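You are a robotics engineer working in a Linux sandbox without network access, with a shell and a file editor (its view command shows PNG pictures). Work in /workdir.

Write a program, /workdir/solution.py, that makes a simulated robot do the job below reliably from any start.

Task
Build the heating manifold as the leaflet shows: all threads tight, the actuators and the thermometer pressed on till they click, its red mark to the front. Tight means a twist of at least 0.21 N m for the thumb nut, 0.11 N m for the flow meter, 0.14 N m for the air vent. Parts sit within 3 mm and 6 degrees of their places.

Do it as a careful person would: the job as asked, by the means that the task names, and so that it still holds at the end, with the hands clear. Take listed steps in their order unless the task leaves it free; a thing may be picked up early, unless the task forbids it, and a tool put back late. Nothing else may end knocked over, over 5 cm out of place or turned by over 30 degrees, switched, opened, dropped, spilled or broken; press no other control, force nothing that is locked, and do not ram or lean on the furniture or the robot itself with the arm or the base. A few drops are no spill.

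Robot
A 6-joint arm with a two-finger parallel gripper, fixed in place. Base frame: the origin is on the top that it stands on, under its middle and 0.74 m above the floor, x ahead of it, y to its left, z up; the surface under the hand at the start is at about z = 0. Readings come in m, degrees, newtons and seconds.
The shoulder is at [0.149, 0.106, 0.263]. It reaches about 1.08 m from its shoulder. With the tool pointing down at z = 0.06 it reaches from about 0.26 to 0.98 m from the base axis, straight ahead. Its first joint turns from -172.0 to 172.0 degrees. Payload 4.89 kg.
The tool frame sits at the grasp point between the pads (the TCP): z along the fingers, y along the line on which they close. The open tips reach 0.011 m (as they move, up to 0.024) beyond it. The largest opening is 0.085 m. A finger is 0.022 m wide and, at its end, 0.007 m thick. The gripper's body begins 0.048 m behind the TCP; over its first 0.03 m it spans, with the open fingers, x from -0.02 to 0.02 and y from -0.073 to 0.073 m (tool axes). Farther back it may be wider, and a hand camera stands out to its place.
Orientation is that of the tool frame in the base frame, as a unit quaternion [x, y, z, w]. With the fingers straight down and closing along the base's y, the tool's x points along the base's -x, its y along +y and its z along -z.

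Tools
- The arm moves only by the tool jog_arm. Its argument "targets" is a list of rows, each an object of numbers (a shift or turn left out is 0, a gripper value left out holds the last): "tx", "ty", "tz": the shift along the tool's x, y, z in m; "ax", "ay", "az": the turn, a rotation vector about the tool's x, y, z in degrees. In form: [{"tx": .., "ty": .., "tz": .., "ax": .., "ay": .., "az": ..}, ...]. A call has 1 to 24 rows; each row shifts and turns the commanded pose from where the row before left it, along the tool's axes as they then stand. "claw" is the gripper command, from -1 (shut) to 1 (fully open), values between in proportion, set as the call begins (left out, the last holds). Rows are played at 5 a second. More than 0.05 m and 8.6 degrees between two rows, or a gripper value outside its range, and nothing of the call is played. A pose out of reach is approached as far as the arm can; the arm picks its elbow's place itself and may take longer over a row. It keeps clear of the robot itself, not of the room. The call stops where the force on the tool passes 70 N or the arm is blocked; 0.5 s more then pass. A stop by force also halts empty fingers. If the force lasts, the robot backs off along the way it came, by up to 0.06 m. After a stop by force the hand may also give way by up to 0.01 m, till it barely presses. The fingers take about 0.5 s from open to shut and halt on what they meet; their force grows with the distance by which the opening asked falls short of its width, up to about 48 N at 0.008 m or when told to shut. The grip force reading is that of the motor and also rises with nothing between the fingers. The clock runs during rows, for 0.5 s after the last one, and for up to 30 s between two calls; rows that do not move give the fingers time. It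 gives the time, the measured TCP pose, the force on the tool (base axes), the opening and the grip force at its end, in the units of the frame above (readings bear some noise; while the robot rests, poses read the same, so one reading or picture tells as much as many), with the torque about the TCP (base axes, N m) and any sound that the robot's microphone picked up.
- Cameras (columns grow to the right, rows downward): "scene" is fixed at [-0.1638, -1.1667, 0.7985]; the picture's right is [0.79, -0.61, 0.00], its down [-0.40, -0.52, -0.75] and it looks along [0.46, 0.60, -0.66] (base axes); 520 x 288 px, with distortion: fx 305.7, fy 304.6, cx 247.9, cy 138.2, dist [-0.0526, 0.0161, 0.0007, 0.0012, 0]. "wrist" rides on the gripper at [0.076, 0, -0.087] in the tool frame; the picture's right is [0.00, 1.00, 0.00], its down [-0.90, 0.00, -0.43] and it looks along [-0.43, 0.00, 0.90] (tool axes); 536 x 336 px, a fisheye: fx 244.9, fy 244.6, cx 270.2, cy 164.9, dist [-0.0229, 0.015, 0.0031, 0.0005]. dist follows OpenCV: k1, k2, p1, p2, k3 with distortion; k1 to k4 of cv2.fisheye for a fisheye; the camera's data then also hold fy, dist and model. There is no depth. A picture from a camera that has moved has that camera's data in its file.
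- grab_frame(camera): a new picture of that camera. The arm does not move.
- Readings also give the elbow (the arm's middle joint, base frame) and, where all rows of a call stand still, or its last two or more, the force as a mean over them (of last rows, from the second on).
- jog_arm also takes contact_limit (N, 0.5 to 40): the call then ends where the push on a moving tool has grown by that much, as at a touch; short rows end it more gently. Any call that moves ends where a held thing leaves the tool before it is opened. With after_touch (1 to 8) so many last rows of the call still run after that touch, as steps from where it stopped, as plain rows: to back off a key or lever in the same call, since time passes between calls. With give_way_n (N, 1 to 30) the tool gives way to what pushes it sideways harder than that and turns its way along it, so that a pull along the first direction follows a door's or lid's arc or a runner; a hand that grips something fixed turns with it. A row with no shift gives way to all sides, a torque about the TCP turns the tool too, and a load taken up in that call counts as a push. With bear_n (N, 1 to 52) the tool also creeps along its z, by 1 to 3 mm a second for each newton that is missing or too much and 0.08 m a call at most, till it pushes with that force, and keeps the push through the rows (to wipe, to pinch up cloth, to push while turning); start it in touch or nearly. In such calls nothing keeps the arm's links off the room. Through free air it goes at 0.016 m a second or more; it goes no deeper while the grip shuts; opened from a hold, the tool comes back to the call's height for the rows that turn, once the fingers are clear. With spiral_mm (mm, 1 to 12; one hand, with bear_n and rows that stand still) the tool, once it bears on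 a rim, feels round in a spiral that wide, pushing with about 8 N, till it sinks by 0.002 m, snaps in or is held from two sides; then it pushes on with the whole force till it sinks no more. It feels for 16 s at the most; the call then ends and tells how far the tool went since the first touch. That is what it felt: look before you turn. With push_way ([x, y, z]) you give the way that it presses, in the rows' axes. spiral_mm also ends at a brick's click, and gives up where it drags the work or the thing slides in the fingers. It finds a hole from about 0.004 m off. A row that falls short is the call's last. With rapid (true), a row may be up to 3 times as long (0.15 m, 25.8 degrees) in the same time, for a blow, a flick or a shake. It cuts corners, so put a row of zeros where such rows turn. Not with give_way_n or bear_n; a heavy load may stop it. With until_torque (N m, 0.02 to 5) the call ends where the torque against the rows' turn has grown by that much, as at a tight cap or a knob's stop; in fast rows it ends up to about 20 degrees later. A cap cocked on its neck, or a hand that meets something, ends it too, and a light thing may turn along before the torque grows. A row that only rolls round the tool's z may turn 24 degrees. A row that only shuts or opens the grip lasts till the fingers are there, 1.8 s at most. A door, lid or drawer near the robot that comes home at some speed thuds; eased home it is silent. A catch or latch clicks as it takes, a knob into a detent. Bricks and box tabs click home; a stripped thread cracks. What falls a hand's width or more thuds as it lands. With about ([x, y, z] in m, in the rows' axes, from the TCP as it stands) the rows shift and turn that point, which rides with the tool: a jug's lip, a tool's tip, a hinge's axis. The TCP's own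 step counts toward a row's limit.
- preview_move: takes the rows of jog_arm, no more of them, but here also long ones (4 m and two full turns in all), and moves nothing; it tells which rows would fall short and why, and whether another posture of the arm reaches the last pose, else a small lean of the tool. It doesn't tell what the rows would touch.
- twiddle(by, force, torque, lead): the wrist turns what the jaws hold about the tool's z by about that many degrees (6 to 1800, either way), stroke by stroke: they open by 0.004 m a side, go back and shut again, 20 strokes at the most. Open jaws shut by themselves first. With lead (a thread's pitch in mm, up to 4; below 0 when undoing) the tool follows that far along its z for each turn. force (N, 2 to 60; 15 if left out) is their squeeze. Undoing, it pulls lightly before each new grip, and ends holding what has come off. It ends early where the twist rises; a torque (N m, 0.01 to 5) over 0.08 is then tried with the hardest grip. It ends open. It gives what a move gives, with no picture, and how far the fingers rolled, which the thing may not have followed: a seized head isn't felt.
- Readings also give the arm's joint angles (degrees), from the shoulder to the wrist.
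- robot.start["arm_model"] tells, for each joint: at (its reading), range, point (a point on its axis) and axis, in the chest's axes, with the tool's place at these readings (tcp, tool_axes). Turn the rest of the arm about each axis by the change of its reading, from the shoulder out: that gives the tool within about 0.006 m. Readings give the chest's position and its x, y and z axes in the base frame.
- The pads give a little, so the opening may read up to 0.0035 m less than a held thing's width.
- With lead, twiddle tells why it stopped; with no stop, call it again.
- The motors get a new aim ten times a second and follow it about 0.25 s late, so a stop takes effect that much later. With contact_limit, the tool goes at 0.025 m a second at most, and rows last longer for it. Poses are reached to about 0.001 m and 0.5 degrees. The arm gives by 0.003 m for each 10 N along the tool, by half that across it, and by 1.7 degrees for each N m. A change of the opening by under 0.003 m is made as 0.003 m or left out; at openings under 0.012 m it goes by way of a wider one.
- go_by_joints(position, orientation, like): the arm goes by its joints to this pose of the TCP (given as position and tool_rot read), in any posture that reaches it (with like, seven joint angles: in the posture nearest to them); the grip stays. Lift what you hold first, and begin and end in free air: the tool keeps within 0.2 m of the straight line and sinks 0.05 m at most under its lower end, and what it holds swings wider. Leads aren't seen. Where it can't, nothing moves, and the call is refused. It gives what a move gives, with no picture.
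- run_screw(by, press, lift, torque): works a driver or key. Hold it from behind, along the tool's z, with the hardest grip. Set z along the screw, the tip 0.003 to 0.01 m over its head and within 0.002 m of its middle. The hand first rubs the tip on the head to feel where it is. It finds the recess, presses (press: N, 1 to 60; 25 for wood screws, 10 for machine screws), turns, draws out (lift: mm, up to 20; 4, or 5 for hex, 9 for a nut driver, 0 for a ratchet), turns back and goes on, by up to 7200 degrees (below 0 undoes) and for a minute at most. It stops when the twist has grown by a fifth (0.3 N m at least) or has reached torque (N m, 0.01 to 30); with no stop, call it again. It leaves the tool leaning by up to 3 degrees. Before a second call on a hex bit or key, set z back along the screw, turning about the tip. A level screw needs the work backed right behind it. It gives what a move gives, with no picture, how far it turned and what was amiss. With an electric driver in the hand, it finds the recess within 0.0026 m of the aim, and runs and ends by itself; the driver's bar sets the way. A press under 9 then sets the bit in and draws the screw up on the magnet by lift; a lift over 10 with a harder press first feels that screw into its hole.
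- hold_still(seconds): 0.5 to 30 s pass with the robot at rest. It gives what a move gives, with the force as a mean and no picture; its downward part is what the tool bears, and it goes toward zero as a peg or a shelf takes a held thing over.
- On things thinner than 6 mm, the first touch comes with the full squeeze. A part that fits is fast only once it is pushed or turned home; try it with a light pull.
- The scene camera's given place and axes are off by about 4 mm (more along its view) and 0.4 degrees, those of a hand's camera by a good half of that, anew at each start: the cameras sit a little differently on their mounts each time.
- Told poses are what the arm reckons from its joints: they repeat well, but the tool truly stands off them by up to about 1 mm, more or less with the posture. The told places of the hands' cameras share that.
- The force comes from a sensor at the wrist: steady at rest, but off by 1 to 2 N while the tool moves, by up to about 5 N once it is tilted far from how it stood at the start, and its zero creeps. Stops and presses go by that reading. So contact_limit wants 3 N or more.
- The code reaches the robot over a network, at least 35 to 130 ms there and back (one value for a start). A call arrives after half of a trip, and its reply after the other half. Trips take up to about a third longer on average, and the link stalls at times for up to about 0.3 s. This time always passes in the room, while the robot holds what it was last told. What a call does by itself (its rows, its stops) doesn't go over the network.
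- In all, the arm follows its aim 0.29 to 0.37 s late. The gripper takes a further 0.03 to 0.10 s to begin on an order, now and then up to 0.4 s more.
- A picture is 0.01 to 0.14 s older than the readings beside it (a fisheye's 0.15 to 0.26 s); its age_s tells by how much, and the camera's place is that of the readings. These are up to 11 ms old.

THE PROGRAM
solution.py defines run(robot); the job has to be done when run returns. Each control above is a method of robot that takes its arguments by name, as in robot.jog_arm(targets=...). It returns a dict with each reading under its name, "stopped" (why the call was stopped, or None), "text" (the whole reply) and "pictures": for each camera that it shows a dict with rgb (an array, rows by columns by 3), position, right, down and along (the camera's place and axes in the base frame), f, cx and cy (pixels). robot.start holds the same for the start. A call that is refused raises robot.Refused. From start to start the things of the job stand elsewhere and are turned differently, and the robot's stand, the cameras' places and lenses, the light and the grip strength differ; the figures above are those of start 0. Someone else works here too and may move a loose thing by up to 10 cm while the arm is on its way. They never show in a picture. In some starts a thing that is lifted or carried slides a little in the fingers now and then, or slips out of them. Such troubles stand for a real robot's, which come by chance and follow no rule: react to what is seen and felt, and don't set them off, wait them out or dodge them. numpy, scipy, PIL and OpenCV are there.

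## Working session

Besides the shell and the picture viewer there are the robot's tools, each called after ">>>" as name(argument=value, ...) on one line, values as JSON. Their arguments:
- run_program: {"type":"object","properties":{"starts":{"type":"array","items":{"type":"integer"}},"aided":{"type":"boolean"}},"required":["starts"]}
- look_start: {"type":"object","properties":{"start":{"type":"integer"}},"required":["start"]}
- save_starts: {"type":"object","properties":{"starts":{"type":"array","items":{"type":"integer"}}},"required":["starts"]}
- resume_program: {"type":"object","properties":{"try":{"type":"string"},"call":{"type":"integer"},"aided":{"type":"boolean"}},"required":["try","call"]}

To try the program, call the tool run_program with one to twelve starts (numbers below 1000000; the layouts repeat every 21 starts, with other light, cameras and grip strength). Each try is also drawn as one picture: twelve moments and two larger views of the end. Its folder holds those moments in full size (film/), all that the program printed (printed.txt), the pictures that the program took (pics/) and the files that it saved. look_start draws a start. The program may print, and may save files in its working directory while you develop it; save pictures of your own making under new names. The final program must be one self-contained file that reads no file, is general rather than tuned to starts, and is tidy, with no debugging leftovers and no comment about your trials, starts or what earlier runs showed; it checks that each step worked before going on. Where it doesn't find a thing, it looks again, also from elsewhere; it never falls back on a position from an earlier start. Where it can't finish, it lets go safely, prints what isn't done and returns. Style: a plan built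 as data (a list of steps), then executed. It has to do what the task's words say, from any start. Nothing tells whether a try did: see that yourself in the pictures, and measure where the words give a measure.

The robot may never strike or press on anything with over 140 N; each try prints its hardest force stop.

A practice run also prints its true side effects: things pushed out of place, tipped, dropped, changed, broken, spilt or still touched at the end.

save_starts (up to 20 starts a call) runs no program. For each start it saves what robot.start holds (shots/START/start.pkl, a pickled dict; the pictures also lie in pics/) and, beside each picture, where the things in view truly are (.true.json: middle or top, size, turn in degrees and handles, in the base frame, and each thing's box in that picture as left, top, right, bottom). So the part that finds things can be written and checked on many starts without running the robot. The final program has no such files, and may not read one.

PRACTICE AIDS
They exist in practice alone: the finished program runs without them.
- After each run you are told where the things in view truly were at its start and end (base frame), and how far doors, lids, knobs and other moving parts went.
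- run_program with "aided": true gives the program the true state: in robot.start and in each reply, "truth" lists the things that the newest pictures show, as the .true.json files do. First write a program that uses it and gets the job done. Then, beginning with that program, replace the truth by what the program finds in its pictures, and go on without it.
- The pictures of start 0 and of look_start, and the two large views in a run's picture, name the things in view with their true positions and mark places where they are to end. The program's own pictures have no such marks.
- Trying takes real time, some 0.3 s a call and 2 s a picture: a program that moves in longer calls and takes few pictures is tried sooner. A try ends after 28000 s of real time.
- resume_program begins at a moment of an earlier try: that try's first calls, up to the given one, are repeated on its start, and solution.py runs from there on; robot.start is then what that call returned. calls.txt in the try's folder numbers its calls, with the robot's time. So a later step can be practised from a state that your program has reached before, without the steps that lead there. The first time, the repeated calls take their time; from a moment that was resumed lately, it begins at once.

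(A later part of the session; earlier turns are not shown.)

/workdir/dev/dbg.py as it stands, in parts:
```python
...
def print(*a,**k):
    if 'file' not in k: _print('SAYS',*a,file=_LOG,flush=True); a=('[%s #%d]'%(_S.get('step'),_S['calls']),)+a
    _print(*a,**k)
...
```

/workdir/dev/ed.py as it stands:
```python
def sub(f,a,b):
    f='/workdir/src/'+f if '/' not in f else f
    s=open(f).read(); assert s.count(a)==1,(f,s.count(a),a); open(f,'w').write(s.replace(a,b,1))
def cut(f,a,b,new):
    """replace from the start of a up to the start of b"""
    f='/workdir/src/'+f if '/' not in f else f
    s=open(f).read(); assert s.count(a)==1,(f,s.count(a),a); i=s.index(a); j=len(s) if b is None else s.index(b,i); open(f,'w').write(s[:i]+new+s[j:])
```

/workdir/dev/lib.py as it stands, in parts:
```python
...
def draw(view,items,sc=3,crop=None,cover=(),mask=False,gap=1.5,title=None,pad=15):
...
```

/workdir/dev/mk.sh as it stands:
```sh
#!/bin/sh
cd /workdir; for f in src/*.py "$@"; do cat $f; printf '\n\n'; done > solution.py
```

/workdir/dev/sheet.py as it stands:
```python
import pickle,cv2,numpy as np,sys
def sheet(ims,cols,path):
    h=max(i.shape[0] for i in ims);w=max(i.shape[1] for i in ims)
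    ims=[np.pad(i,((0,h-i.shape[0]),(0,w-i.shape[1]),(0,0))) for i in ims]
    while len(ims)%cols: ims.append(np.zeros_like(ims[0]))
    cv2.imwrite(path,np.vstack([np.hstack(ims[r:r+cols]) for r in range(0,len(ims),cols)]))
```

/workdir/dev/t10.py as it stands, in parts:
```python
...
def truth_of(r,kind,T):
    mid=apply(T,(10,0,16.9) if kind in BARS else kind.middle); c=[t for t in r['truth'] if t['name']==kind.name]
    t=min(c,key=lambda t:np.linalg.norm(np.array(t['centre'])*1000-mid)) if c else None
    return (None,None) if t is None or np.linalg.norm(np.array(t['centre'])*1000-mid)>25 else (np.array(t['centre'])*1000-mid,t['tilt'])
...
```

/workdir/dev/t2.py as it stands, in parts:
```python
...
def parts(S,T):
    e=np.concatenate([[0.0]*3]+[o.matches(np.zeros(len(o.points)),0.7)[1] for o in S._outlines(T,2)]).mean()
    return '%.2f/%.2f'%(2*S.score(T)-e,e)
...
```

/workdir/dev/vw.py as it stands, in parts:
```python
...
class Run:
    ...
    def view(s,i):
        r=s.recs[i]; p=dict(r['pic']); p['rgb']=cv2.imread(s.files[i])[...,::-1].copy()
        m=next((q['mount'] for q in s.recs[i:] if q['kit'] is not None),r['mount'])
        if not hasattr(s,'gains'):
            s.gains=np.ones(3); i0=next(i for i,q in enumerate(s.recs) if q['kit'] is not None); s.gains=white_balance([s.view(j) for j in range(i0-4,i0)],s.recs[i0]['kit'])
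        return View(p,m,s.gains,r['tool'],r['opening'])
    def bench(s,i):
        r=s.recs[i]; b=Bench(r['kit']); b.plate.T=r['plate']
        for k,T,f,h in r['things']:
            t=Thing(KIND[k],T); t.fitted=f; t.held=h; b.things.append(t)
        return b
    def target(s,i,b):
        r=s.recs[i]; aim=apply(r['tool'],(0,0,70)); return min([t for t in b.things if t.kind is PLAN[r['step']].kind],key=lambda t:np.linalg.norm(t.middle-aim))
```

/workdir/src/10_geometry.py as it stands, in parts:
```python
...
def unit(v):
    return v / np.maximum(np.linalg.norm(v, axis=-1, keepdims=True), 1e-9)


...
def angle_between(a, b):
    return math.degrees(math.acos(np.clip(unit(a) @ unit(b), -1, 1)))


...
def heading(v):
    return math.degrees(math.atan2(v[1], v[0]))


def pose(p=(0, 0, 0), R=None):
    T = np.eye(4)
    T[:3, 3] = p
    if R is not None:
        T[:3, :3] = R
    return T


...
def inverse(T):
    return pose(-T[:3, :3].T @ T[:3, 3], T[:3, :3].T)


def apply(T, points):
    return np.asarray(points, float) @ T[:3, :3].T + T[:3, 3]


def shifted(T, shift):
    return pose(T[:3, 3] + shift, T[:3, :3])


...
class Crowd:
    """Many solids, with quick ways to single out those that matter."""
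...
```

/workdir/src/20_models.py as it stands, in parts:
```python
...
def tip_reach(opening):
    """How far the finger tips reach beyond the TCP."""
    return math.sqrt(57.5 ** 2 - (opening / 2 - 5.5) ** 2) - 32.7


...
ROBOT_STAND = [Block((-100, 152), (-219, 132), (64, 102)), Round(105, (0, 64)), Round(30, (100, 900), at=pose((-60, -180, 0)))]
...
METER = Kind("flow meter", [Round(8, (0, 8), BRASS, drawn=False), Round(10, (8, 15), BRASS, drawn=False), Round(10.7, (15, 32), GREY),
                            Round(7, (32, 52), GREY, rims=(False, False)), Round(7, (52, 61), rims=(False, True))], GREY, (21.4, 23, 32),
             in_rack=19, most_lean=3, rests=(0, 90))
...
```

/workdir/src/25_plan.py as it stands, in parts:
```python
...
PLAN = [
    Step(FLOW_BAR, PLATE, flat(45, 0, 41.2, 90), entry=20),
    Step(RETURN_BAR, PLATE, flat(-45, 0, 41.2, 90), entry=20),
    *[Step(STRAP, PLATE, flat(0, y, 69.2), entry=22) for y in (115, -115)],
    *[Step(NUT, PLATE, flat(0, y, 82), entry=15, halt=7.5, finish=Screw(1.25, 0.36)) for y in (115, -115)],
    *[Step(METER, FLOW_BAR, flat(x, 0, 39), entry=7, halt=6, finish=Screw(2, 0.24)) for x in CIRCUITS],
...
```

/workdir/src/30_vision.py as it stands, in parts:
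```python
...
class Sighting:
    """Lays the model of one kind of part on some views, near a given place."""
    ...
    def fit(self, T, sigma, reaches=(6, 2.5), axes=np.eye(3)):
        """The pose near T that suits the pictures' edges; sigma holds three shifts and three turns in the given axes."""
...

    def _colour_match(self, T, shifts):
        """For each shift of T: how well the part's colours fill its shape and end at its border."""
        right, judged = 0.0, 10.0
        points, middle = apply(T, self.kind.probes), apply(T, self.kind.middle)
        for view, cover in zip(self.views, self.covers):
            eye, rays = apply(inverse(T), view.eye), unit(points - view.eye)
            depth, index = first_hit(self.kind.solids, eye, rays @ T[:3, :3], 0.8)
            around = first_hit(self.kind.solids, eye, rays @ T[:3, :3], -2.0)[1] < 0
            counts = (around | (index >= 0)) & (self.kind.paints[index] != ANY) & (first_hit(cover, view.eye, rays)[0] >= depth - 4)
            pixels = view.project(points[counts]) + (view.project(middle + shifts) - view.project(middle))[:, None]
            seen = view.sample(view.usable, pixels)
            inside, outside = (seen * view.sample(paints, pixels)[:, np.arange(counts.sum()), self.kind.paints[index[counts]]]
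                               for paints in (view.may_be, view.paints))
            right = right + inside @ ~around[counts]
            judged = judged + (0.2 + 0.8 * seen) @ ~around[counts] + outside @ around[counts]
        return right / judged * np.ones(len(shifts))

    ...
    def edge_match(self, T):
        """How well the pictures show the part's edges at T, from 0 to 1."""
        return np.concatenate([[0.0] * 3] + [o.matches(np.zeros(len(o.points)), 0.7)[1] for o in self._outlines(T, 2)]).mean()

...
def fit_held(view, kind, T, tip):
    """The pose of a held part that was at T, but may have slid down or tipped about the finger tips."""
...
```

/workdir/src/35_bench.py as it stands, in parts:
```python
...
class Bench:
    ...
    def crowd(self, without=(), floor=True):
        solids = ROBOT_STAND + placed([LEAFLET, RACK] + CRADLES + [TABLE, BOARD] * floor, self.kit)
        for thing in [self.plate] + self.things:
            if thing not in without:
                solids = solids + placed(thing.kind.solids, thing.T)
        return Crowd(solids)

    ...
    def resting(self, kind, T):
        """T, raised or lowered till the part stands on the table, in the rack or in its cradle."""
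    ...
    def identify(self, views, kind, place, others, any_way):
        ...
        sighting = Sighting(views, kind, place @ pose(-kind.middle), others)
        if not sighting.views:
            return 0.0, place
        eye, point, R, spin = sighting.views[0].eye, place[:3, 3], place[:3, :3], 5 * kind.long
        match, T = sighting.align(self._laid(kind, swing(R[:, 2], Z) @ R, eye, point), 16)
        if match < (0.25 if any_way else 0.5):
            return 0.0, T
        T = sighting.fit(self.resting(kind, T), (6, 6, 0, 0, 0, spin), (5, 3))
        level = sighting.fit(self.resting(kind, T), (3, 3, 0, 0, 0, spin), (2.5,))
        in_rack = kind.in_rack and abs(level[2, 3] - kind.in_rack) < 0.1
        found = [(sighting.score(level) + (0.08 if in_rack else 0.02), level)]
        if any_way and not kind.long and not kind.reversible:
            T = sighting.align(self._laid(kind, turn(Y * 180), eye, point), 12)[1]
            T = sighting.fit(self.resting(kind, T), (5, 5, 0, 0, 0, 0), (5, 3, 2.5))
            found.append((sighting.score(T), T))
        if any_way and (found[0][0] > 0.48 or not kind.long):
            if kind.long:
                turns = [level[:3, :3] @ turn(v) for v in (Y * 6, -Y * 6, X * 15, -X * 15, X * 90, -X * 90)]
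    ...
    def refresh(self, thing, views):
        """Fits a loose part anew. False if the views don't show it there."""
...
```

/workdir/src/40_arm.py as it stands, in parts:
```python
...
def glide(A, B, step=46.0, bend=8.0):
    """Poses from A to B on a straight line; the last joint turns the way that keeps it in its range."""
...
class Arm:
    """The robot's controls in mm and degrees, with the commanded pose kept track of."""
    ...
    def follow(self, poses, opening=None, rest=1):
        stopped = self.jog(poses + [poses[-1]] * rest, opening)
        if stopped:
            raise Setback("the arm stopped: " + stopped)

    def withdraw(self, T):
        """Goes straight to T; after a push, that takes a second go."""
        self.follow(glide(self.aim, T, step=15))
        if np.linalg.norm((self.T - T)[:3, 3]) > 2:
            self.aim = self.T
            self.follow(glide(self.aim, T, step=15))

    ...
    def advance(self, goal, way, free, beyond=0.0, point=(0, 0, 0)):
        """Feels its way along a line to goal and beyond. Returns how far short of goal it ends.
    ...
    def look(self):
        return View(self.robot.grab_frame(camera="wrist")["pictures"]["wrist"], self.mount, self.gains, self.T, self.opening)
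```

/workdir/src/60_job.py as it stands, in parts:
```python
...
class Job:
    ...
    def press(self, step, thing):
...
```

View /workdir/v/s0.png

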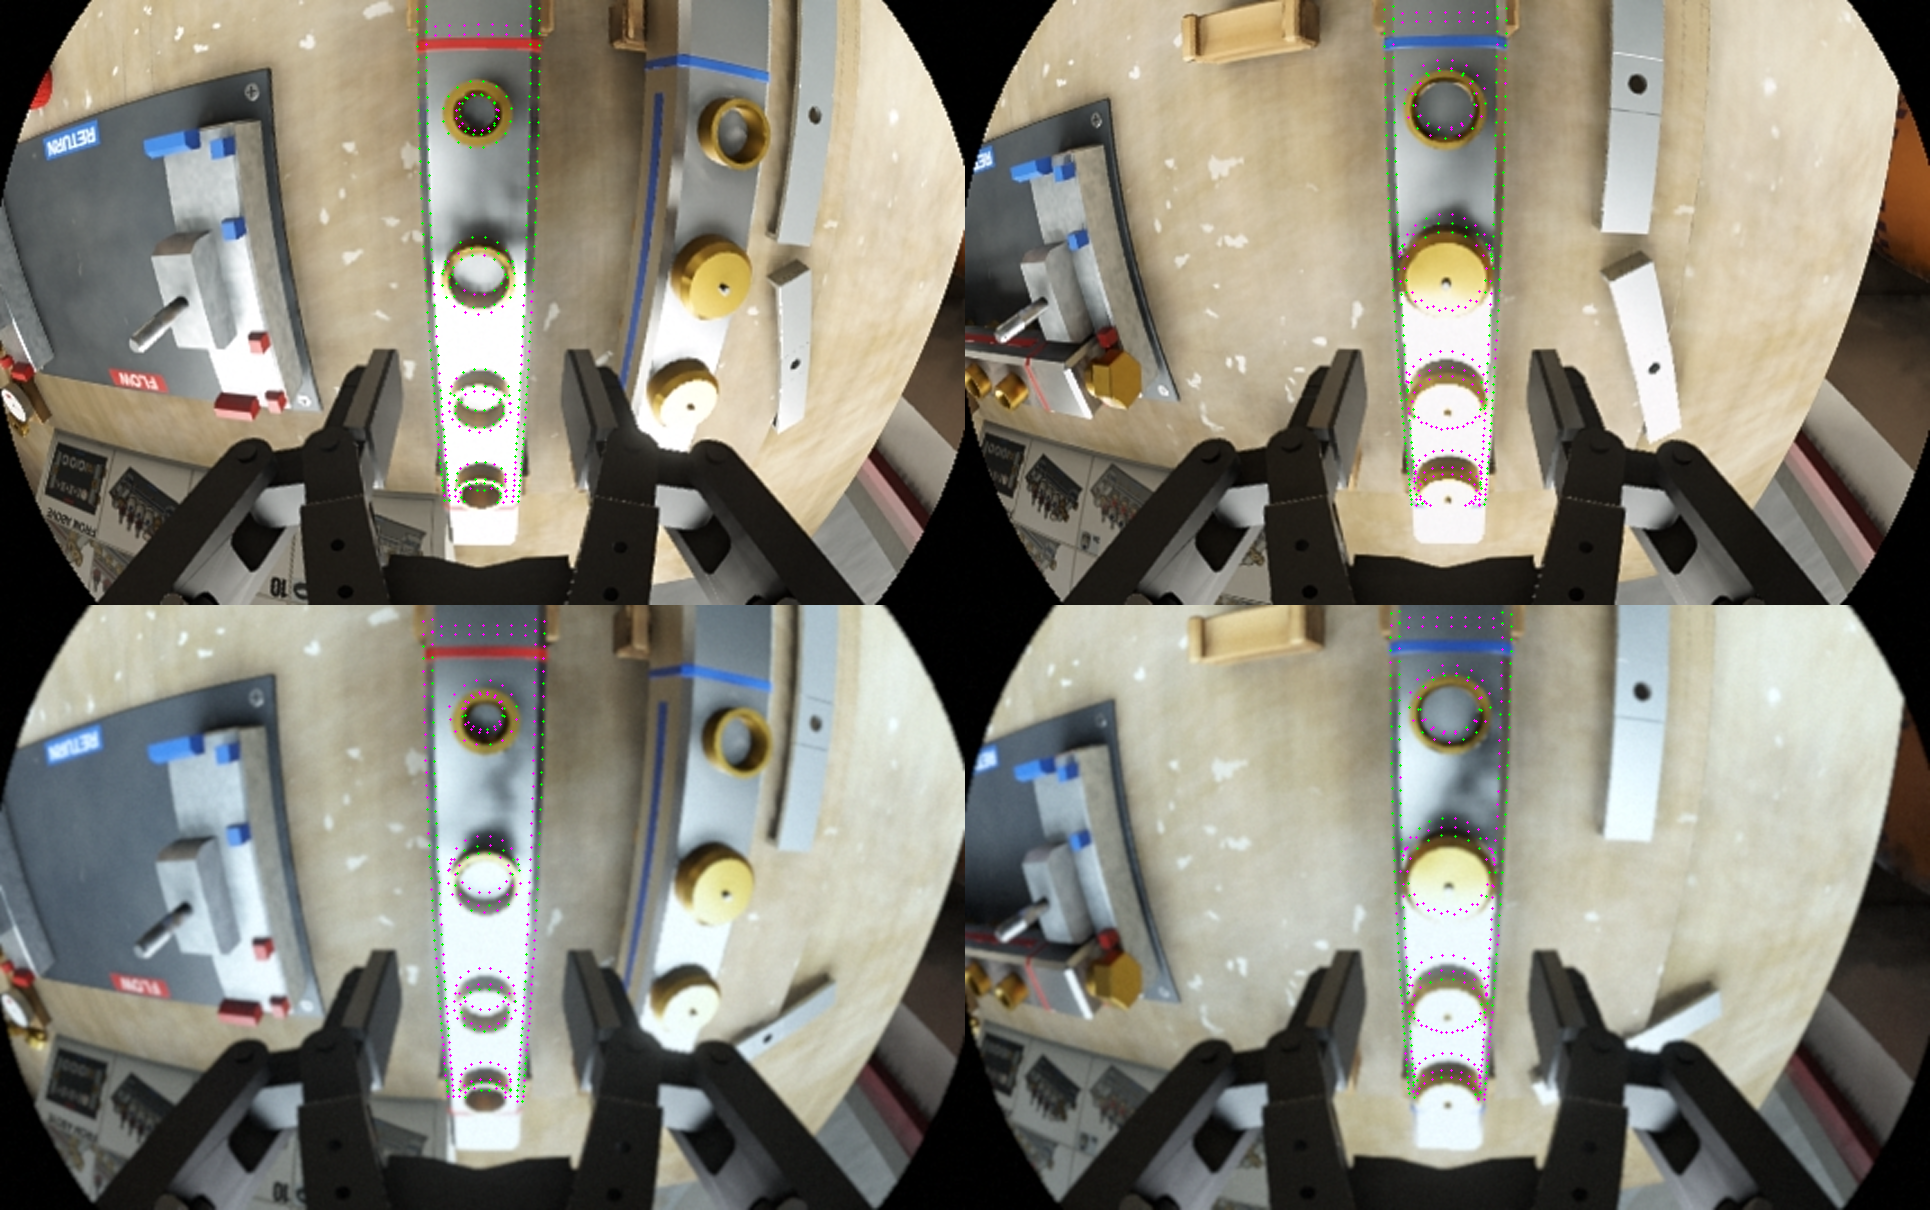

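```bash
cd /workdir/dev; export OMP_NUM_THREADS=1 OPENBLAS_NUM_THREADS=1; cat > e.py <<'E'
from ed import *
sub('30_vision.py','''    def _colour_match(self, T, shifts):''','''    def settle(self, T, sigma):
        """The best of several fits along the part's length or the line of sight, where like edges follow one another."""
        along = T[:3, 0] if self.kind.long else unit((T[:3, 3] - self.views[0].eye) * (1, 1, 0))
        return max((self.fit(shifted(T, along * by), sigma, (3, 2.5)) for by in np.linspace(-7.5, 7.5, 7)), key=self.score)

    def _colour_match(self, T, shifts):''')
sub('35_bench.py','''        level = sighting.fit(self.resting(kind, T), (3, 3, 0, 0, 0, spin), (2.5,))
''','''        level = sighting.settle(self.resting(kind, T), (3, 3, 0, 0, 0, spin))
        level = sighting.fit(self.resting(kind, level), (3, 3, 0, 0, 0, spin), (2.5,))
''')
E
python e.py
A="016_start0 016_start1 016_start2 016_start3 016_start4 016_start5 016_start9 016_start13"; B="015_start0 015_start1 015_start2 015_start7 015_start5 015_start9 015_start13 014_start0"
python t10.py $A > /tmp/a.txt & python t10.py $B > /tmp/b.txt; wait; cat /tmp/a.txt /tmp/b.txt
cat > t11.py <<'E'
# in-hand regression
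from t10 import *
stats={}; t0=time.time()
for n in sys.argv[1:]:
    R=Run(n); out=[]
    for i,r in enumerate(R.recs):
        if r['who']!='insert' or R.recs[i-1]['who']=='insert': continue
        k=PLAN[r['step']].kind; v=R.view(i); T0=r['tool']@r['in_hand']; T=fit_held(v,k,T0,tip_reach(r['opening'])); e,tilt=truth_of(r,k,T)
        m=(inverse(r['tool'])@(T-T0))[:3,3]; S=Sighting([v],k,T,Crowd(ROBOT_STAND))
        if e is not None:
            e=e@r['tool'][:3,:3]; stats.setdefault(k.name,[]).append(np.r_[e,S.edge_match(T)])
        if (e is None and np.linalg.norm(m)>1.5) or e is not None and (np.linalg.norm(e[:2])>1.3 or abs(tilt-angle_between(T[:3,2],Z))>2.5): out.append('%d %s %.2f moved %s err %s t%.0f/%s'%(i,k.name[:6],S.edge_match(T),np.round(m,1),e if e is None else np.round(e,1),angle_between(T[:3,2],Z),tilt))
    print(n,' | '.join(out))
print('\n'.join('%s %s %s'%(k[:6],np.round(np.median(v,0),2),np.round(np.std(v,0),2)) for k,v in stats.items()),'%.0f s'%(time.time()-t0))
E
python t11.py $A > /tmp/a.txt & python t11.py $B > /tmp/b.txt; wait; cat /tmp/a.txt /tmp/b.txt
```

```text
016_start0 36 flow m True 0.69 [ 9.6 -0.3  0. ] t0/0
016_start1 
016_start2 20 clamp  True 0.84 [ 1.3  1.  -3.4] t6/5
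016_start3 
016_start4 20 clamp  True 0.82 [ 0.2 -2.6 -3.6] t6/6
016_start5 11 flow b True 0.47 [ 1.8 -1.8  0.1] t0/0
016_start9 11 flow b True 0.51 [-1.6  2.4  0.1] t0/0 | 20 clamp  True 0.80 [-0.2 -2.4  1.4] t10/5 | 36 flow m True 0.81 [ 0.7 -1.6  0. ] t0/0 | 65 valve  True 0.84 [ 1.  -1.8  0. ] t0/0
016_start13 
flow b 0.93 0.60/0.47 | return 0.64 0.66/0.59 | clamp  0.75 0.85/0.79 | thumb  0.50 0.79/0.68 | flow m 0.56 0.80/0.69 | lock r 0.57 0.82/0.58 | air ve 0.42 0.81/0.78 | thermo 0.32 0.86/0.85 | adapte 0.45 0.73/0.61 | valve  0.69 0.74/0.64 36 s
015_start0 
015_start1 47 lock r True 0.80 [1.4 1.3 2.9] t89/90
015_start2 
015_start7 26 clamp  False 0.00 [0. 0. 0.] t5/5 | 61 air ve True 0.64 [-1.3  1.4 -0. ] t0/0
015_start5 
015_start9 11 flow b False 0.52 [-0.2  0.8  0.1] t0/0 | 22 flow b True 0.51 [ 1.8 -1.7  0.1] t0/0
015_start13 
014_start0 
flow b 0.53 0.58/0.51 | return 0.59 0.63/0.63 | clamp  0.84 0.87/0.00 | thumb  0.61 0.80/0.69 | flow m 0.50 0.81/0.69 | lock r 0.35 0.83/0.80 | air ve 0.74 0.79/0.64 | thermo 0.52 0.86/0.70 | adapte 0.30 0.70/0.70 | valve  0.52 0.73/0.68 21 s
016_start0 15 return 0.42 moved [ 0.  0. -0.] err [-2.8 -0.7  1.8] t0/0 | 29 thumb  0.48 moved [-0.1  1.1  0.8] err [-1.3 -0.6 -0.6] t1/15 | 35 flow m 0.60 moved [-2.4  0.2  3.7] err None t6/None
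016_start1 44 lock r 0.30 moved [ 0.9  0.3 15.9] err [ -1.4  -0.4 -19.9] t0/1 | 50 lock r 0.65 moved [-0.4  0.4 -1.5] err [-0.9 -0.1  0.3] t1/178
016_start2 31 flow m 0.38 moved [-0.9  0.5  6.5] err None t1/None
016_start3 15 return 0.53 moved [-1.1 -0.1 -0.3] err [-1.7  0.7  1.6] t2/0
016_start4 18 clamp  0.64 moved [ 0.2 -0.2  0.3] err [ 1.4  0.2 -0.3] t0/0
016_start5 18 return 0.32 moved [ 1.6  0.6 -0.2] err [-4.6 -0.5  2. ] t2/1 | 44 flow m 0.41 moved [ 1.   0.4 11.1] err None t0/None | 57 lock r 0.55 moved [-1.1  0.7  1.7] err [ 1.5 -0.3 -1.1] t1/0 | 69 adapte 0.42 moved [ 0.3  0.9 -0.1] err [-0.5 -1.2  0.3] t1/0 | 79 valve  0.55 moved [-0.1  0.1  1.8] err [-1.7 -0.6  2.3] t1/0
016_start9 18 clamp  0.60 moved [ 0.8 -0.3  0.4] err [ 0.1  0.3 -0.2] t0/3 | 21 clamp  0.75 moved [ 0.6 -0.4 -0.2] err [ 1.9  1.1 -0.1] t0/8 | 27 thumb  0.65 moved [-0.2 -0.8  0.5] err [ 1.5  0.7 -0.9] t1/1 | 33 flow m 0.54 moved [ 1.1 -0.6  3.2] err [ 3.4  0.2 -4.4] t0/1 | 48 lock r 0.75 moved [-1.2 -0.7  0.2] err [-0.1  0.7  1. ] t2/178 | 54 thermo 0.74 moved [-0.6 -0.6  1.4] err None t0/None | 72 valve  0.72 moved [-0.2 -1.1  0.5] err [ 0.5  1.4 -0.6] t0/0
016_start13 18 clamp  0.72 moved [-0.4  0.   0.2] err [0.9 0.  0.4] t0/4
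flow b [-0.68 -0.44  0.9   0.59] [0.69 0.34 0.54 0.04]
return [-0.74 -0.55  2.01  0.59] [1.54 0.52 0.54 0.1 ]
clamp  [ 0.38 -0.04  0.17  0.68] [0.67 0.47 0.63 0.08]
thumb  [-0.01 -0.19  0.09  0.57] [0.81 0.5  0.46 0.05]
flow m [ 0.14 -0.13 -1.07  0.57] [0.93 0.27 1.   0.05]
lock r [ 0.02 -0.32 -0.39  0.58] [0.68 0.44 4.93 0.09]
adapte [-0.11 -0.51 -0.11  0.51] [0.34 0.54 0.53 0.04]
valve  [0.15 0.04 0.   0.69] [0.75 0.61 0.97 0.05] 20 s
015_start0 21 clamp  0.76 moved [-0.6  0.3 -0.5] err [0.8 0.6 0.1] t1/5
015_start1 36 flow m 0.43 moved [-1.4  0.8  0.5] err None t1/None
015_start2 22 clamp  0.64 moved [ 0.3 -0.  -0.1] err [-0.3 -0.2  0.7] t0/3
015_start7 18 flow b 0.60 moved [ 1.3  0.4 -1.1] err [-1.  -0.9  1.5] t1/1 | 30 clamp  0.80 moved [-0.2  0.7  0.6] err [ 0.2 -0.8  1. ] t1/4 | 57 air ve 0.54 moved [-1.1  0.5  2.9] err None t2/None
015_start5 
015_start9 
015_start13 18 clamp  0.70 moved [-0.2  0.3  1. ] err [ 0.3 -0.5  1.5] t0/6
014_start0 55 thumb  0.60 moved [-0.3  0.5  0.8] err [-0.1  0.7 -0.3] t0/3
flow b [-0.8  -0.32  0.76  0.6 ] [0.45 0.37 0.45 0.02]
return [-0.39 -0.29  2.47  0.59] [0.34 0.37 0.37 0.02]
clamp  [ 0.34 -0.16  0.69  0.69] [0.36 0.42 0.57 0.08]
thumb  [ 0.17 -0.01 -0.1   0.6 ] [0.28 0.44 0.38 0.04]
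flow m [ 0.11 -0.31 -0.99  0.58] [0.34 0.25 0.51 0.03]
lock r [-0.1  -0.4  -0.46  0.57] [0.32 0.32 0.55 0.03]
adapte [-0.14  0.53 -0.13  0.51] [0.22 0.43 0.26 0.06]
valve  [-0.36  0.05 -0.18  0.65] [0.02 0.07 0.18 0.02] 11 s
```

```bash
cd /workdir/dev; export OMP_NUM_THREADS=1 OPENBLAS_NUM_THREADS=1; cat > a.py <<'E'
from t10 import *
ims=[]
for n,i in (('016_start5',11),('016_start9',11),('015_start9',11)):
    R=Run(n); r=R.recs[i]; b=R.bench(i); th=R.target(i,b); v=R.view(i); T0=th.T
    S=Sighting([v],th.kind,th.T,b.crowd(without=[th],floor=False)); b.refresh(th,[v]); e,_=truth_of(r,th.kind,th.T); e0,_=truth_of(r,th.kind,T0)
    Q=S.fit(shifted(T0,e0*(1,1,0)),(3,3,0,0,0,5),(2.5,2.5))
    print(n,np.round(e0,1),np.round(e,1),parts(S,T0),parts(S,th.T),parts(S,Q),np.round(truth_of(r,th.kind,Q)[0],1),[round(heading(T[:3,0]),1) for T in (T0,th.T,Q)])
    ims+=[draw(v,[(th.kind.solids,T)],sc=2.2,gap=4,crop=(0,320,200,340)) for T in (th.T,Q)]
for n,i in (('016_start1',44),('016_start0',29)):
    R=Run(n); r=R.recs[i]; v=R.view(i); k=PLAN[r['step']].kind; T0=r['tool']@r['in_hand']; T=fit_held(v,k,T0,tip_reach(r['opening']))
    ims+=[draw(v,[(k.solids,T)],sc=4,gap=2.5,crop=(120,260,210,330)) for T in (T0,T)]
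sheet(ims,6,'../v/s0.png')
E
python a.py; cd ..; grep -n "look 44" -B8 -A12 runs/016_start1/log.txt | cut -c1-170 | sed 's/, /,/g'
```

```text
016_start5 [3.2 0.5 0.1] [ 1.8 -1.8  0.1] 0.58/0.31 0.61/0.28 0.62/0.46 [0.4 0.3 0.1] [-179.8, 179.6, 179.8]
016_start9 [0.4 1.  0.1] [-1.6  2.4  0.1] 0.63/0.42 0.64/0.33 0.66/0.58 [-1.  -0.3  0.1] [-134.9, -134.8, -135.1]
015_start9 [-0.2  0.8  0.1] [-0.2  0.8  0.1] 0.63/0.38 0.63/0.38 0.67/0.58 [-1.2 -0.6  0.1] [-134.9, -134.9, -135.1]
289- #249 t899 fetch>take>advance>feel_to [30.7,-242.2,57.9] r42 l0 F [1.0,-1.0,0.0] w44.6/0 
290- #250 t900 fetch>take>advance>feel_to [30.9,-242.2,54.8] r42 l0 F [1.0,-1.0,0.0] w44.6/0 
291- #251 t901 fetch>take>advance>feel_to [31.1,-242.7,51.6] r42 l0 F [0.0,-1.0,0.0] w44.6/0 
292- #252 t903 fetch>take>advance>feel_to [31.1,-242.6,44.0] r42 l0 F [0.0,0.0,0.0] w44.6/0 
293- #253 t904 fetch>take>claw [31.1,-242.6,44.1] r42 l0 F [0.0,-0.0,1.0] w29.0/19 
294- #254 t905 fetch>take>follow [31.1,-242.6,64.0] r42 l0 F [0.0,-1.0,-0.0] w29.0/19 
295-  took lean 0 cost 0 in hand [-0.2,0.0,32.1]
296- #256 t910 insert>travel>follow [44.5,-25.2,192.1] r48 l0 F [0.0,-1.0,0.0] w29.0/19 
297: #257 look 44 insert
298-  hold [0.7,0.3,47.9] lean 0.0 true-est [-1.2,-1.1,19.9] tilt 0/1
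299-  host [45.06,0.24,41.2] 90.58 true-est [-0.8,-0.9,-0.0] tilt 0/0
300- #259 t911 insert>travel>follow [43.7,-26.0,207.8] r47 l0 F [0.0,-1.0,-0.0] w29.0/19 
301- #260 look 45 insert
302-  hold [1.1,0.4,47.7] lean 0.1 true-est [-1.7,-1.4,20.0] tilt 0/1
303-  host [45.11,0.36,41.2] 90.47 true-est [-0.8,-1.0,-0.0] tilt 0/0
304- #261 t912 insert>advance>feel_to [44.5,-25.1,200.0] r48 l0 F [0.0,-1.0,0.0] w29.0/18 
305- #262 t913 insert>advance>feel_to [44.7,-25.2,196.9] r48 l0 F [-0.0,-1.0,-0.0] w29.0/18 
306- #263 t919 insert>advance>feel_to [44.0,-25.5,137.1] r48 l0 F [1.0,-1.0,0.0] w28.7/19 
307- #264 t921 insert>advance>feel_to [44.2,-24.7,119.5] r48 l0 F [3.0,0.0,1.0] w28.7/18 
308- #265 t922 let_go>claw [43.5,-25.5,119.4] r48 l0 F [1.0,-1.0,0.0] w38.3/0 
309- #266 t925 let_go>withdraw>follow [44.0,-24.9,210.9] r48 l1 F [1.0,-1.0,0.0] w38.3/0 
```

View /workdir/v/s0.png

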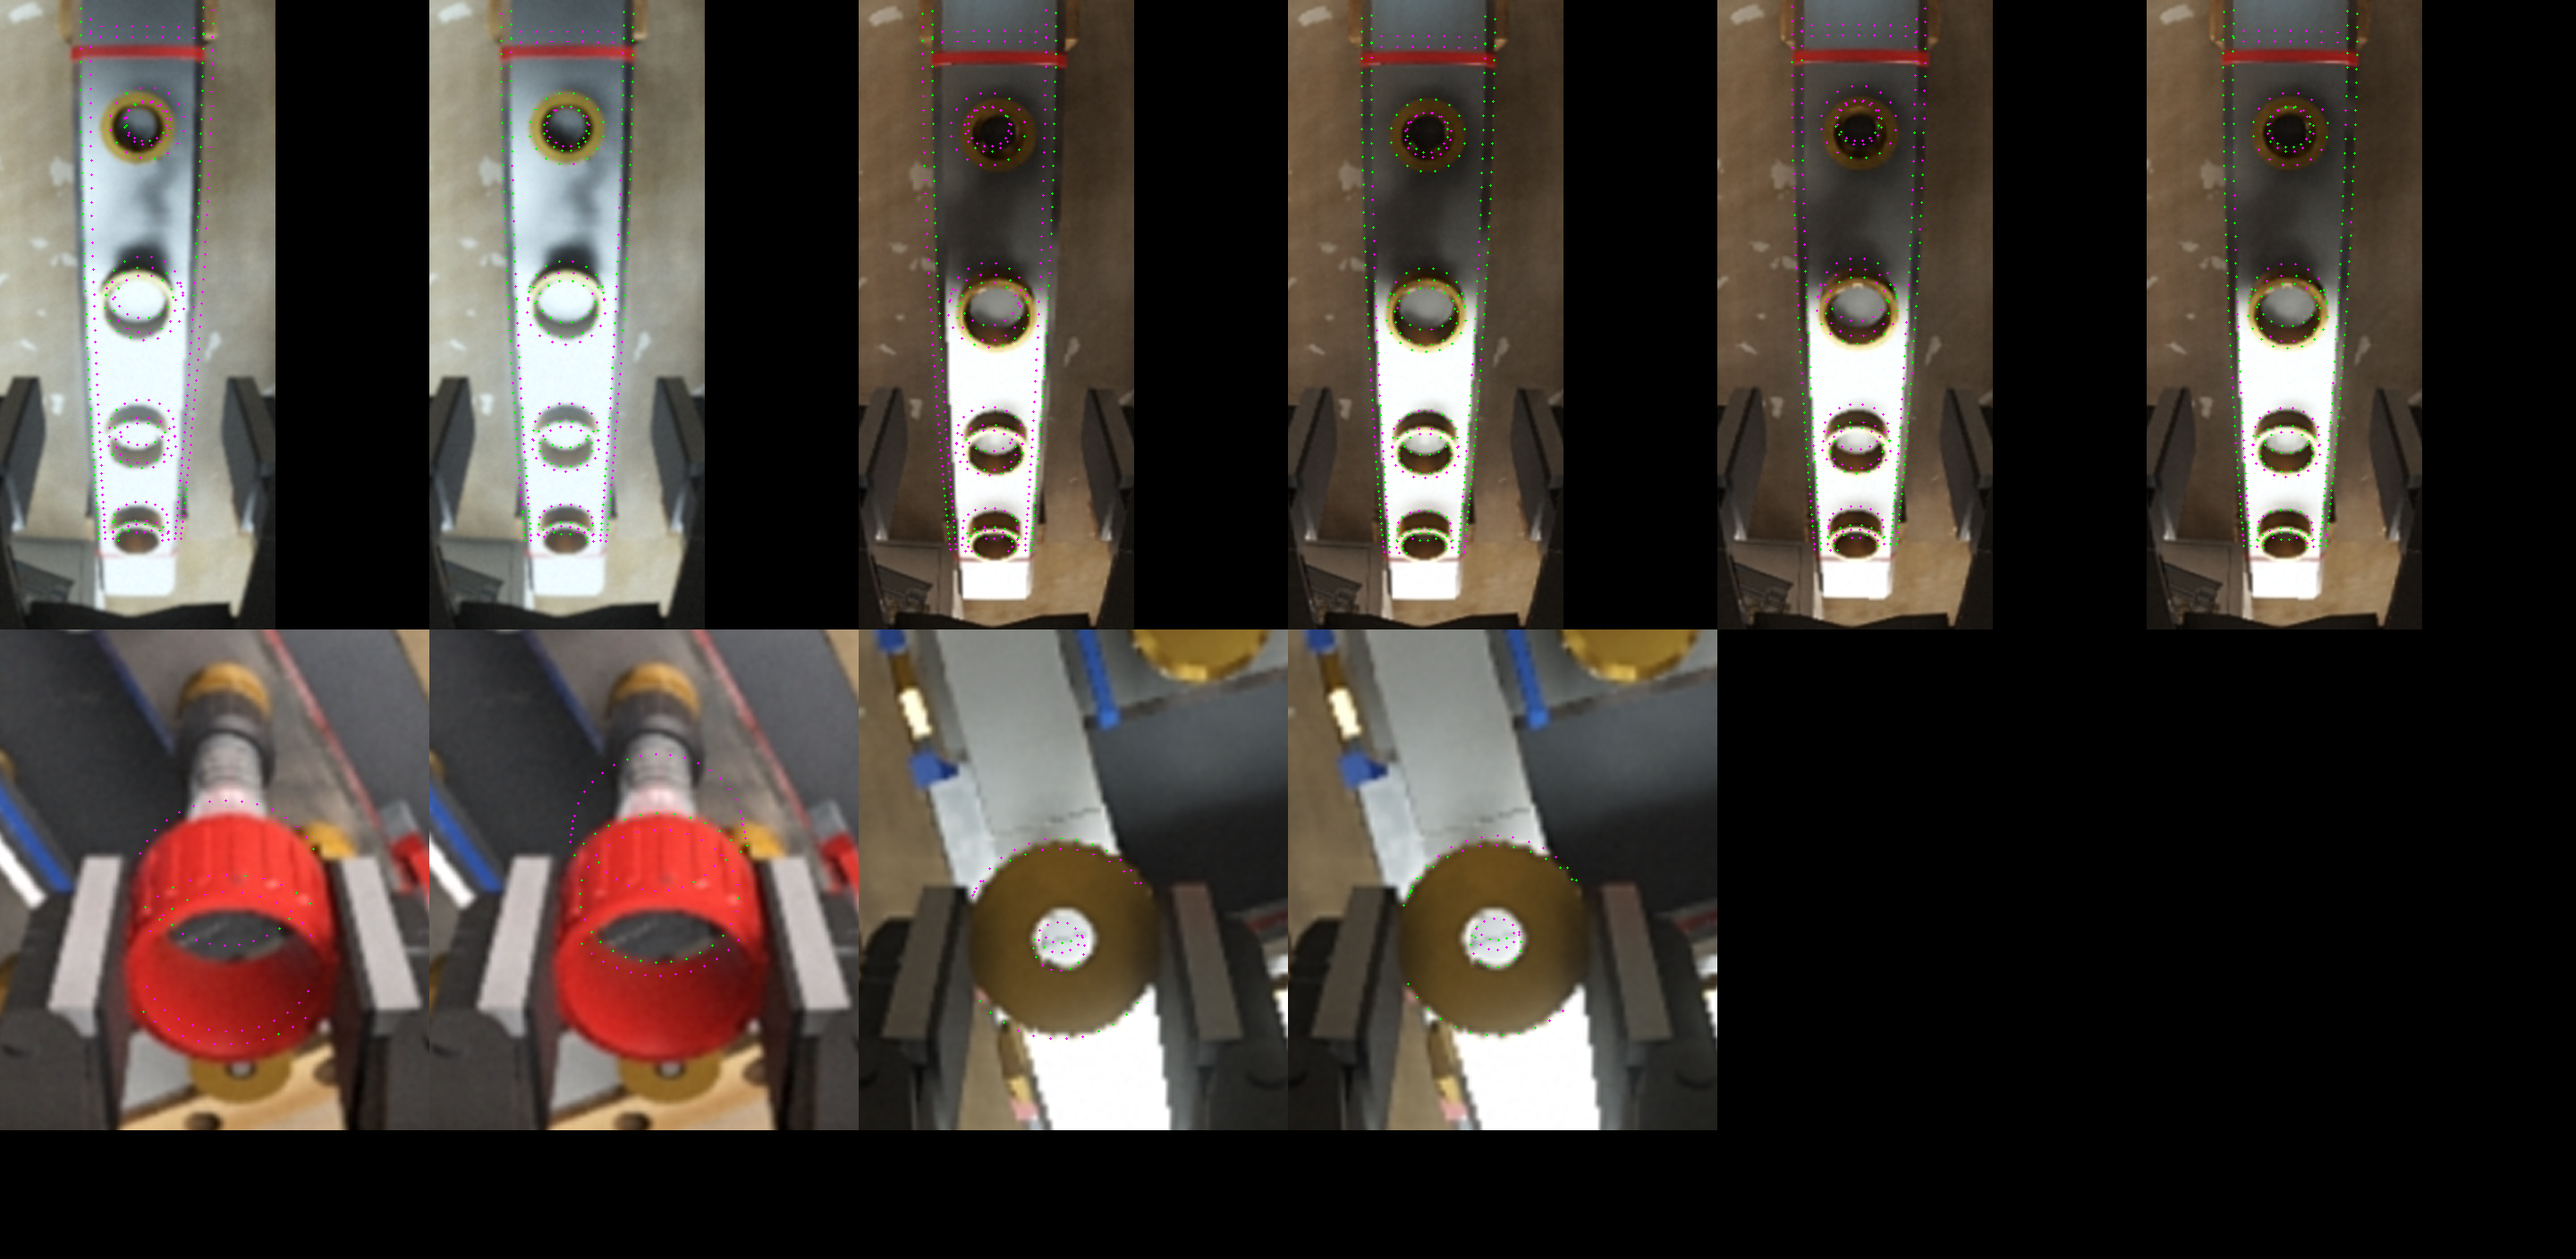

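```bash
cd /workdir/dev; export OMP_NUM_THREADS=1 OPENBLAS_NUM_THREADS=1; sed -n '246,256p' ../runs/016_start0/calls.txt | cut -c1-150; cat > a.py <<'E'
from t10 import *
r=Run('016_start0').recs[41]; print(np.round(r['kit'],4).tolist(), r['call']); print(r['in_hand'], r['mount'])
open('x_spiral.py','w').write('''
def run(robot):
    arm=Arm(robot); kit=np.array(%r); arm.mount=np.array(%r); H=np.array(%r)
    hover=arm.T; goal=pose(apply(kit,(45.3,-25.0,133.3)),hover[:3,:3])
    for off,force,mm in (((0,0),10,3),((2,0),10,3),((-3,0),10,4),((0,3),10,4),((3,-2),6,4),((-1.2,-1.2),6,3),((0,0),6,3)):
        g=shifted(goal,hover[:3,:3]@np.r_[off,0]); arm.follow(glide(arm.aim,shifted(g,Z*12)))
        s=arm.advance(g,-Z,4.5,4); a=(inverse(goal)@arm.T)[:3,3]; t=arm.reply['clock']
        arm.press(force,spiral_mm=mm)
        print(off,force,mm,'touch',np.round(a,1),'after',np.round((inverse(goal)@arm.T)[:3,3],1),'F',np.round(arm.force),'%%.0f s'%%(arm.reply['clock']-t),[l for l in arm.reply['text'].split('\\n') if 'touch' in l or 'stopped' in l or 'heard' in l])
        arm.withdraw(shifted(arm.T,Z*15)); v=arm.look(); T=fit_held(v,METER,v.tool@H,tip_reach(21)); print('   hold',np.round((inverse(v.tool)@T)[:3,3],1),round(angle_between(T[:3,2],Z),1),np.round(arm.force))
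'''%(r['kit'].tolist(),r['mount'].tolist(),r['in_hand'].tolist()))
E
python a.py; cd ..; dev/mk.sh dev/x_spiral.py
```

```text
246 742.1 s preview_move
247 745.8 s jog_arm
248 745.8 s grab_frame
249 747.2 s jog_arm
250 748.3 s jog_arm
251 749.4 s jog_arm
252 750.4 s jog_arm
253 751.8 s jog_arm
254 804.9 s twiddle
255 827.7 s twiddle
256 828.7 s jog_arm
[[1.0, 0.0013, 0.0, 320.0313], [-0.0013, 1.0, 0.0, -520.5779], [0.0, 0.0, 1.0, -0.0323], [0.0, 0.0, 0.0, 1.0]] 248
[[-0.70710678 -0.70710678  0.         -0.35119666]
 [-0.70710678  0.70710678  0.          0.        ]
 [ 0.          0.         -1.         47.50035669]
 [ 0.          0.          0.          1.        ]] [[ 9.99998027e-01 -4.76844938e-04  1.92852686e-03  1.68720438e+00]
 [ 4.71568169e-04  9.99996147e-01  2.73569557e-03 -1.92685905e+00]
 [-1.92982393e-03 -2.73478074e-03  9.99994398e-01 -2.32768050e+00]
 [ 0.00000000e+00  0.00000000e+00  0.00000000e+00  1.00000000e+00]]
```

>>> resume_program(try="016_start0", call=248)

```text
start 0: the program ran to its end; ended at 869 s after 60 calls; force stops 0; side effects: mf meter1 is still touched; picture: runs/017_start0/film.png
truly, at the start (base frame, m): flow bar middle [0.318, -0.275, 0.052], turned 0.0 degrees; return bar middle [0.318, -0.195, 0.051], turned 0.0 degrees; clamp strap middle [0.237, -0.115, 0.019], turned -90.0 degrees; clamp strap middle [0.382, -0.081, 0.013], turned -64.0 degrees; lock ring middle [0.193, -0.552, 0.023], turned 102.0 degrees; adapter ring middle [0.19, -0.779, 0.018], turned -78.0 degrees; lock ring middle [0.097, -0.58, 0.011], turned -179.0 degrees; adapter ring middle [0.325, -0.863, 0.018], turned -94.0 degrees; lock ring middle [0.363, -0.782, 0.023], turned 124.0 degrees; adapter ring middle [0.436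, -0.843, 0.018], turned -141.0 degrees; thumb nut middle [0.501, -0.904, 0.01], turned -91.0 degrees; thumb nut middle [0.487, -0.779, 0.02], turned 124.0 degrees; flow meter middle [0.2, -0.715, 0.05], turned -90.0 degrees; valve actuator middle [0.214, -0.907, 0.038], turned -12.0 degrees; flow meter middle [0.26, -0.715, 0.05], turned -90.0 degrees; valve actuator middle [0.313, -0.928, 0.038], turned -128.0 degrees
truly, at the end (base frame, m): flow bar middle [0.364, -0.504, 0.058], turned -89.0 degrees; return bar middle [0.273, -0.505, 0.056], turned -89.0 degrees; clamp strap middle [0.316, -0.399, 0.075], turned -89.0 degrees; clamp strap middle [0.322, -0.629, 0.075], turned -89.0 degrees; lock ring middle [0.193, -0.552, 0.023], turned 102.0 degrees; adapter ring middle [0.19, -0.779, 0.018], turned -78.0 degrees; lock ring middle [0.097, -0.58, 0.011], turned -179.0 degrees; adapter ring middle [0.325, -0.863, 0.018], turned -94.0 degrees; lock ring middle [0.363, -0.782, 0.023], turned 124.0 degrees; adapter ring middle [0.436, -0.843, 0.018], turned -141.0 degrees; thumb nut middle [0.321, -0.629, 0.09], turned 91.0 degrees; thumb nut middle [0.316, -0.399, 0.09], turned 71.0 degrees; flow meter middle [0.363, -0.488, 0.111], turned -28.0 degrees; valve actuator middle [0.214, -0.907, 0.038], turned -12.0 degrees; flow meter middle [0.365, -0.54, 0.132], turned -140.0 degrees; valve actuator middle [0.313, -0.928, 0.038], turned -128.0 degrees
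(0, 0) 10 3 touch [ 0.3 -0.3  0.3] after [ 0.6 -0.1  0.3] F [-1. -1.  7.] 6 s ['the tool went since the first touch: [-0.0003, 0.0002, 0.0]', 'stopped in row 5: it sank and bears again, or is held from two sides; the commanded pose is now the measured one']
   hold [-0.3  0.5 47.6] 1.6 [ 1. -1. -1.]
(2, 0) 10 3 touch [ 2.1  0.8 -1.3] after [ 2.3  1.  -1.2] F [-0. -0.  8.] 6 s ['the tool went since the first touch: [-0.0002, 0.0002, -0.0001]', 'stopped in row 5: it sank and bears again, or is held from two sides; the commanded pose is now the measured one']
   hold [-0.4  0.4 48.2] 1.5 [ 1. -1. -0.]
(-3, 0) 10 4 touch [-3.2 -0.3 -3.5] after [ 1.   2.8 -2. ] F [ 0. -1.  8.] 11 s ['the tool went since the first touch: [-0.0033, 0.0037, -0.0016]', 'stopped in row 5: it sank and bears again, or is held from two sides; the commanded pose is now the measured one']
   hold [-1.2  0.5 50.3] 0.8 [ 0. -1. -1.]
(0, 3) 10 4 touch [ 0.6  3.5 -2.5] after [ 0.7  3.5 -2.4] F [-0.  0.  8.] 6 s ['the tool went since the first touch: [-0.0001, 0.0, 0.0]', 'stopped in row 5: it sank and bears again, or is held from two sides; the commanded pose is now the measured one']
   hold [ 0.4  0.6 50.4] 1.1 [ 0. -1. -1.]
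(3, -2) 6 4 touch [ 2.8 -2.3 -4.8] after [ 1.8  5.2 -3.2] F [1. 0. 6.] 14 s ['the tool went since the first touch: [0.0027, 0.0067, -0.0017]', 'stopped in row 5: it sank and bears again, or is held from two sides; the commanded pose is now the measured one']
   hold [-0.2  0.4 50.8] 1.2 [ 1. -1. -0.]
(-1.2, -1.2) 6 3 touch [-1.7 -1.9 -5.7] after [-2.3 -4.4 -5.6] F [ 0. -1.  6.] 17 s ['the tool went since the first touch: [-0.0001, -0.0025, 0.0]']
   hold [-0.4  0.2 50.8] 1.3 [-0. -1. -0.]
(0, 0) 6 3 touch [-0.3  0.3 -5.5] after [ 1.1  4.9 -3.7] F [ 0. -0.  6.] 13 s ['the tool went since the first touch: [-0.0002, 0.0049, -0.0018]', 'stopped in row 5: it sank and bears again, or is held from two sides; the commanded pose is now the measured one']
   hold [-0.4  0.2 52.7] 0.6 [ 0. -1.  0.]
```

```bash
cd /workdir/dev; ls ../runs/017_start0/pics | tail -20 | tr '\n' ' '; cat > a.py <<'E'
import cv2,glob
from sheet import sheet
f=sorted(glob.glob('../runs/017_start0/pics/*_wrist.png'),key=lambda f:int(f.split('/')[-1].split('_')[0]))[-8:]
sheet([cv2.resize(cv2.imread(x)[90:300,170:370],None,fx=2.2,fy=2.2,interpolation=cv2.INTER_CUBIC) for x in f],4,'../v/s0.png')
E
python a.py
```

```text
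284_wrist.json 284_wrist.png 292_wrist.json 292_wrist.png 302_wrist.json 302_wrist.png 308_wrist.json 308_wrist.png 317_wrist.json 317_wrist.png 327_wrist.json 327_wrist.png 338_wrist.json 338_wrist.png 347_wrist.json 347_wrist.png 
```

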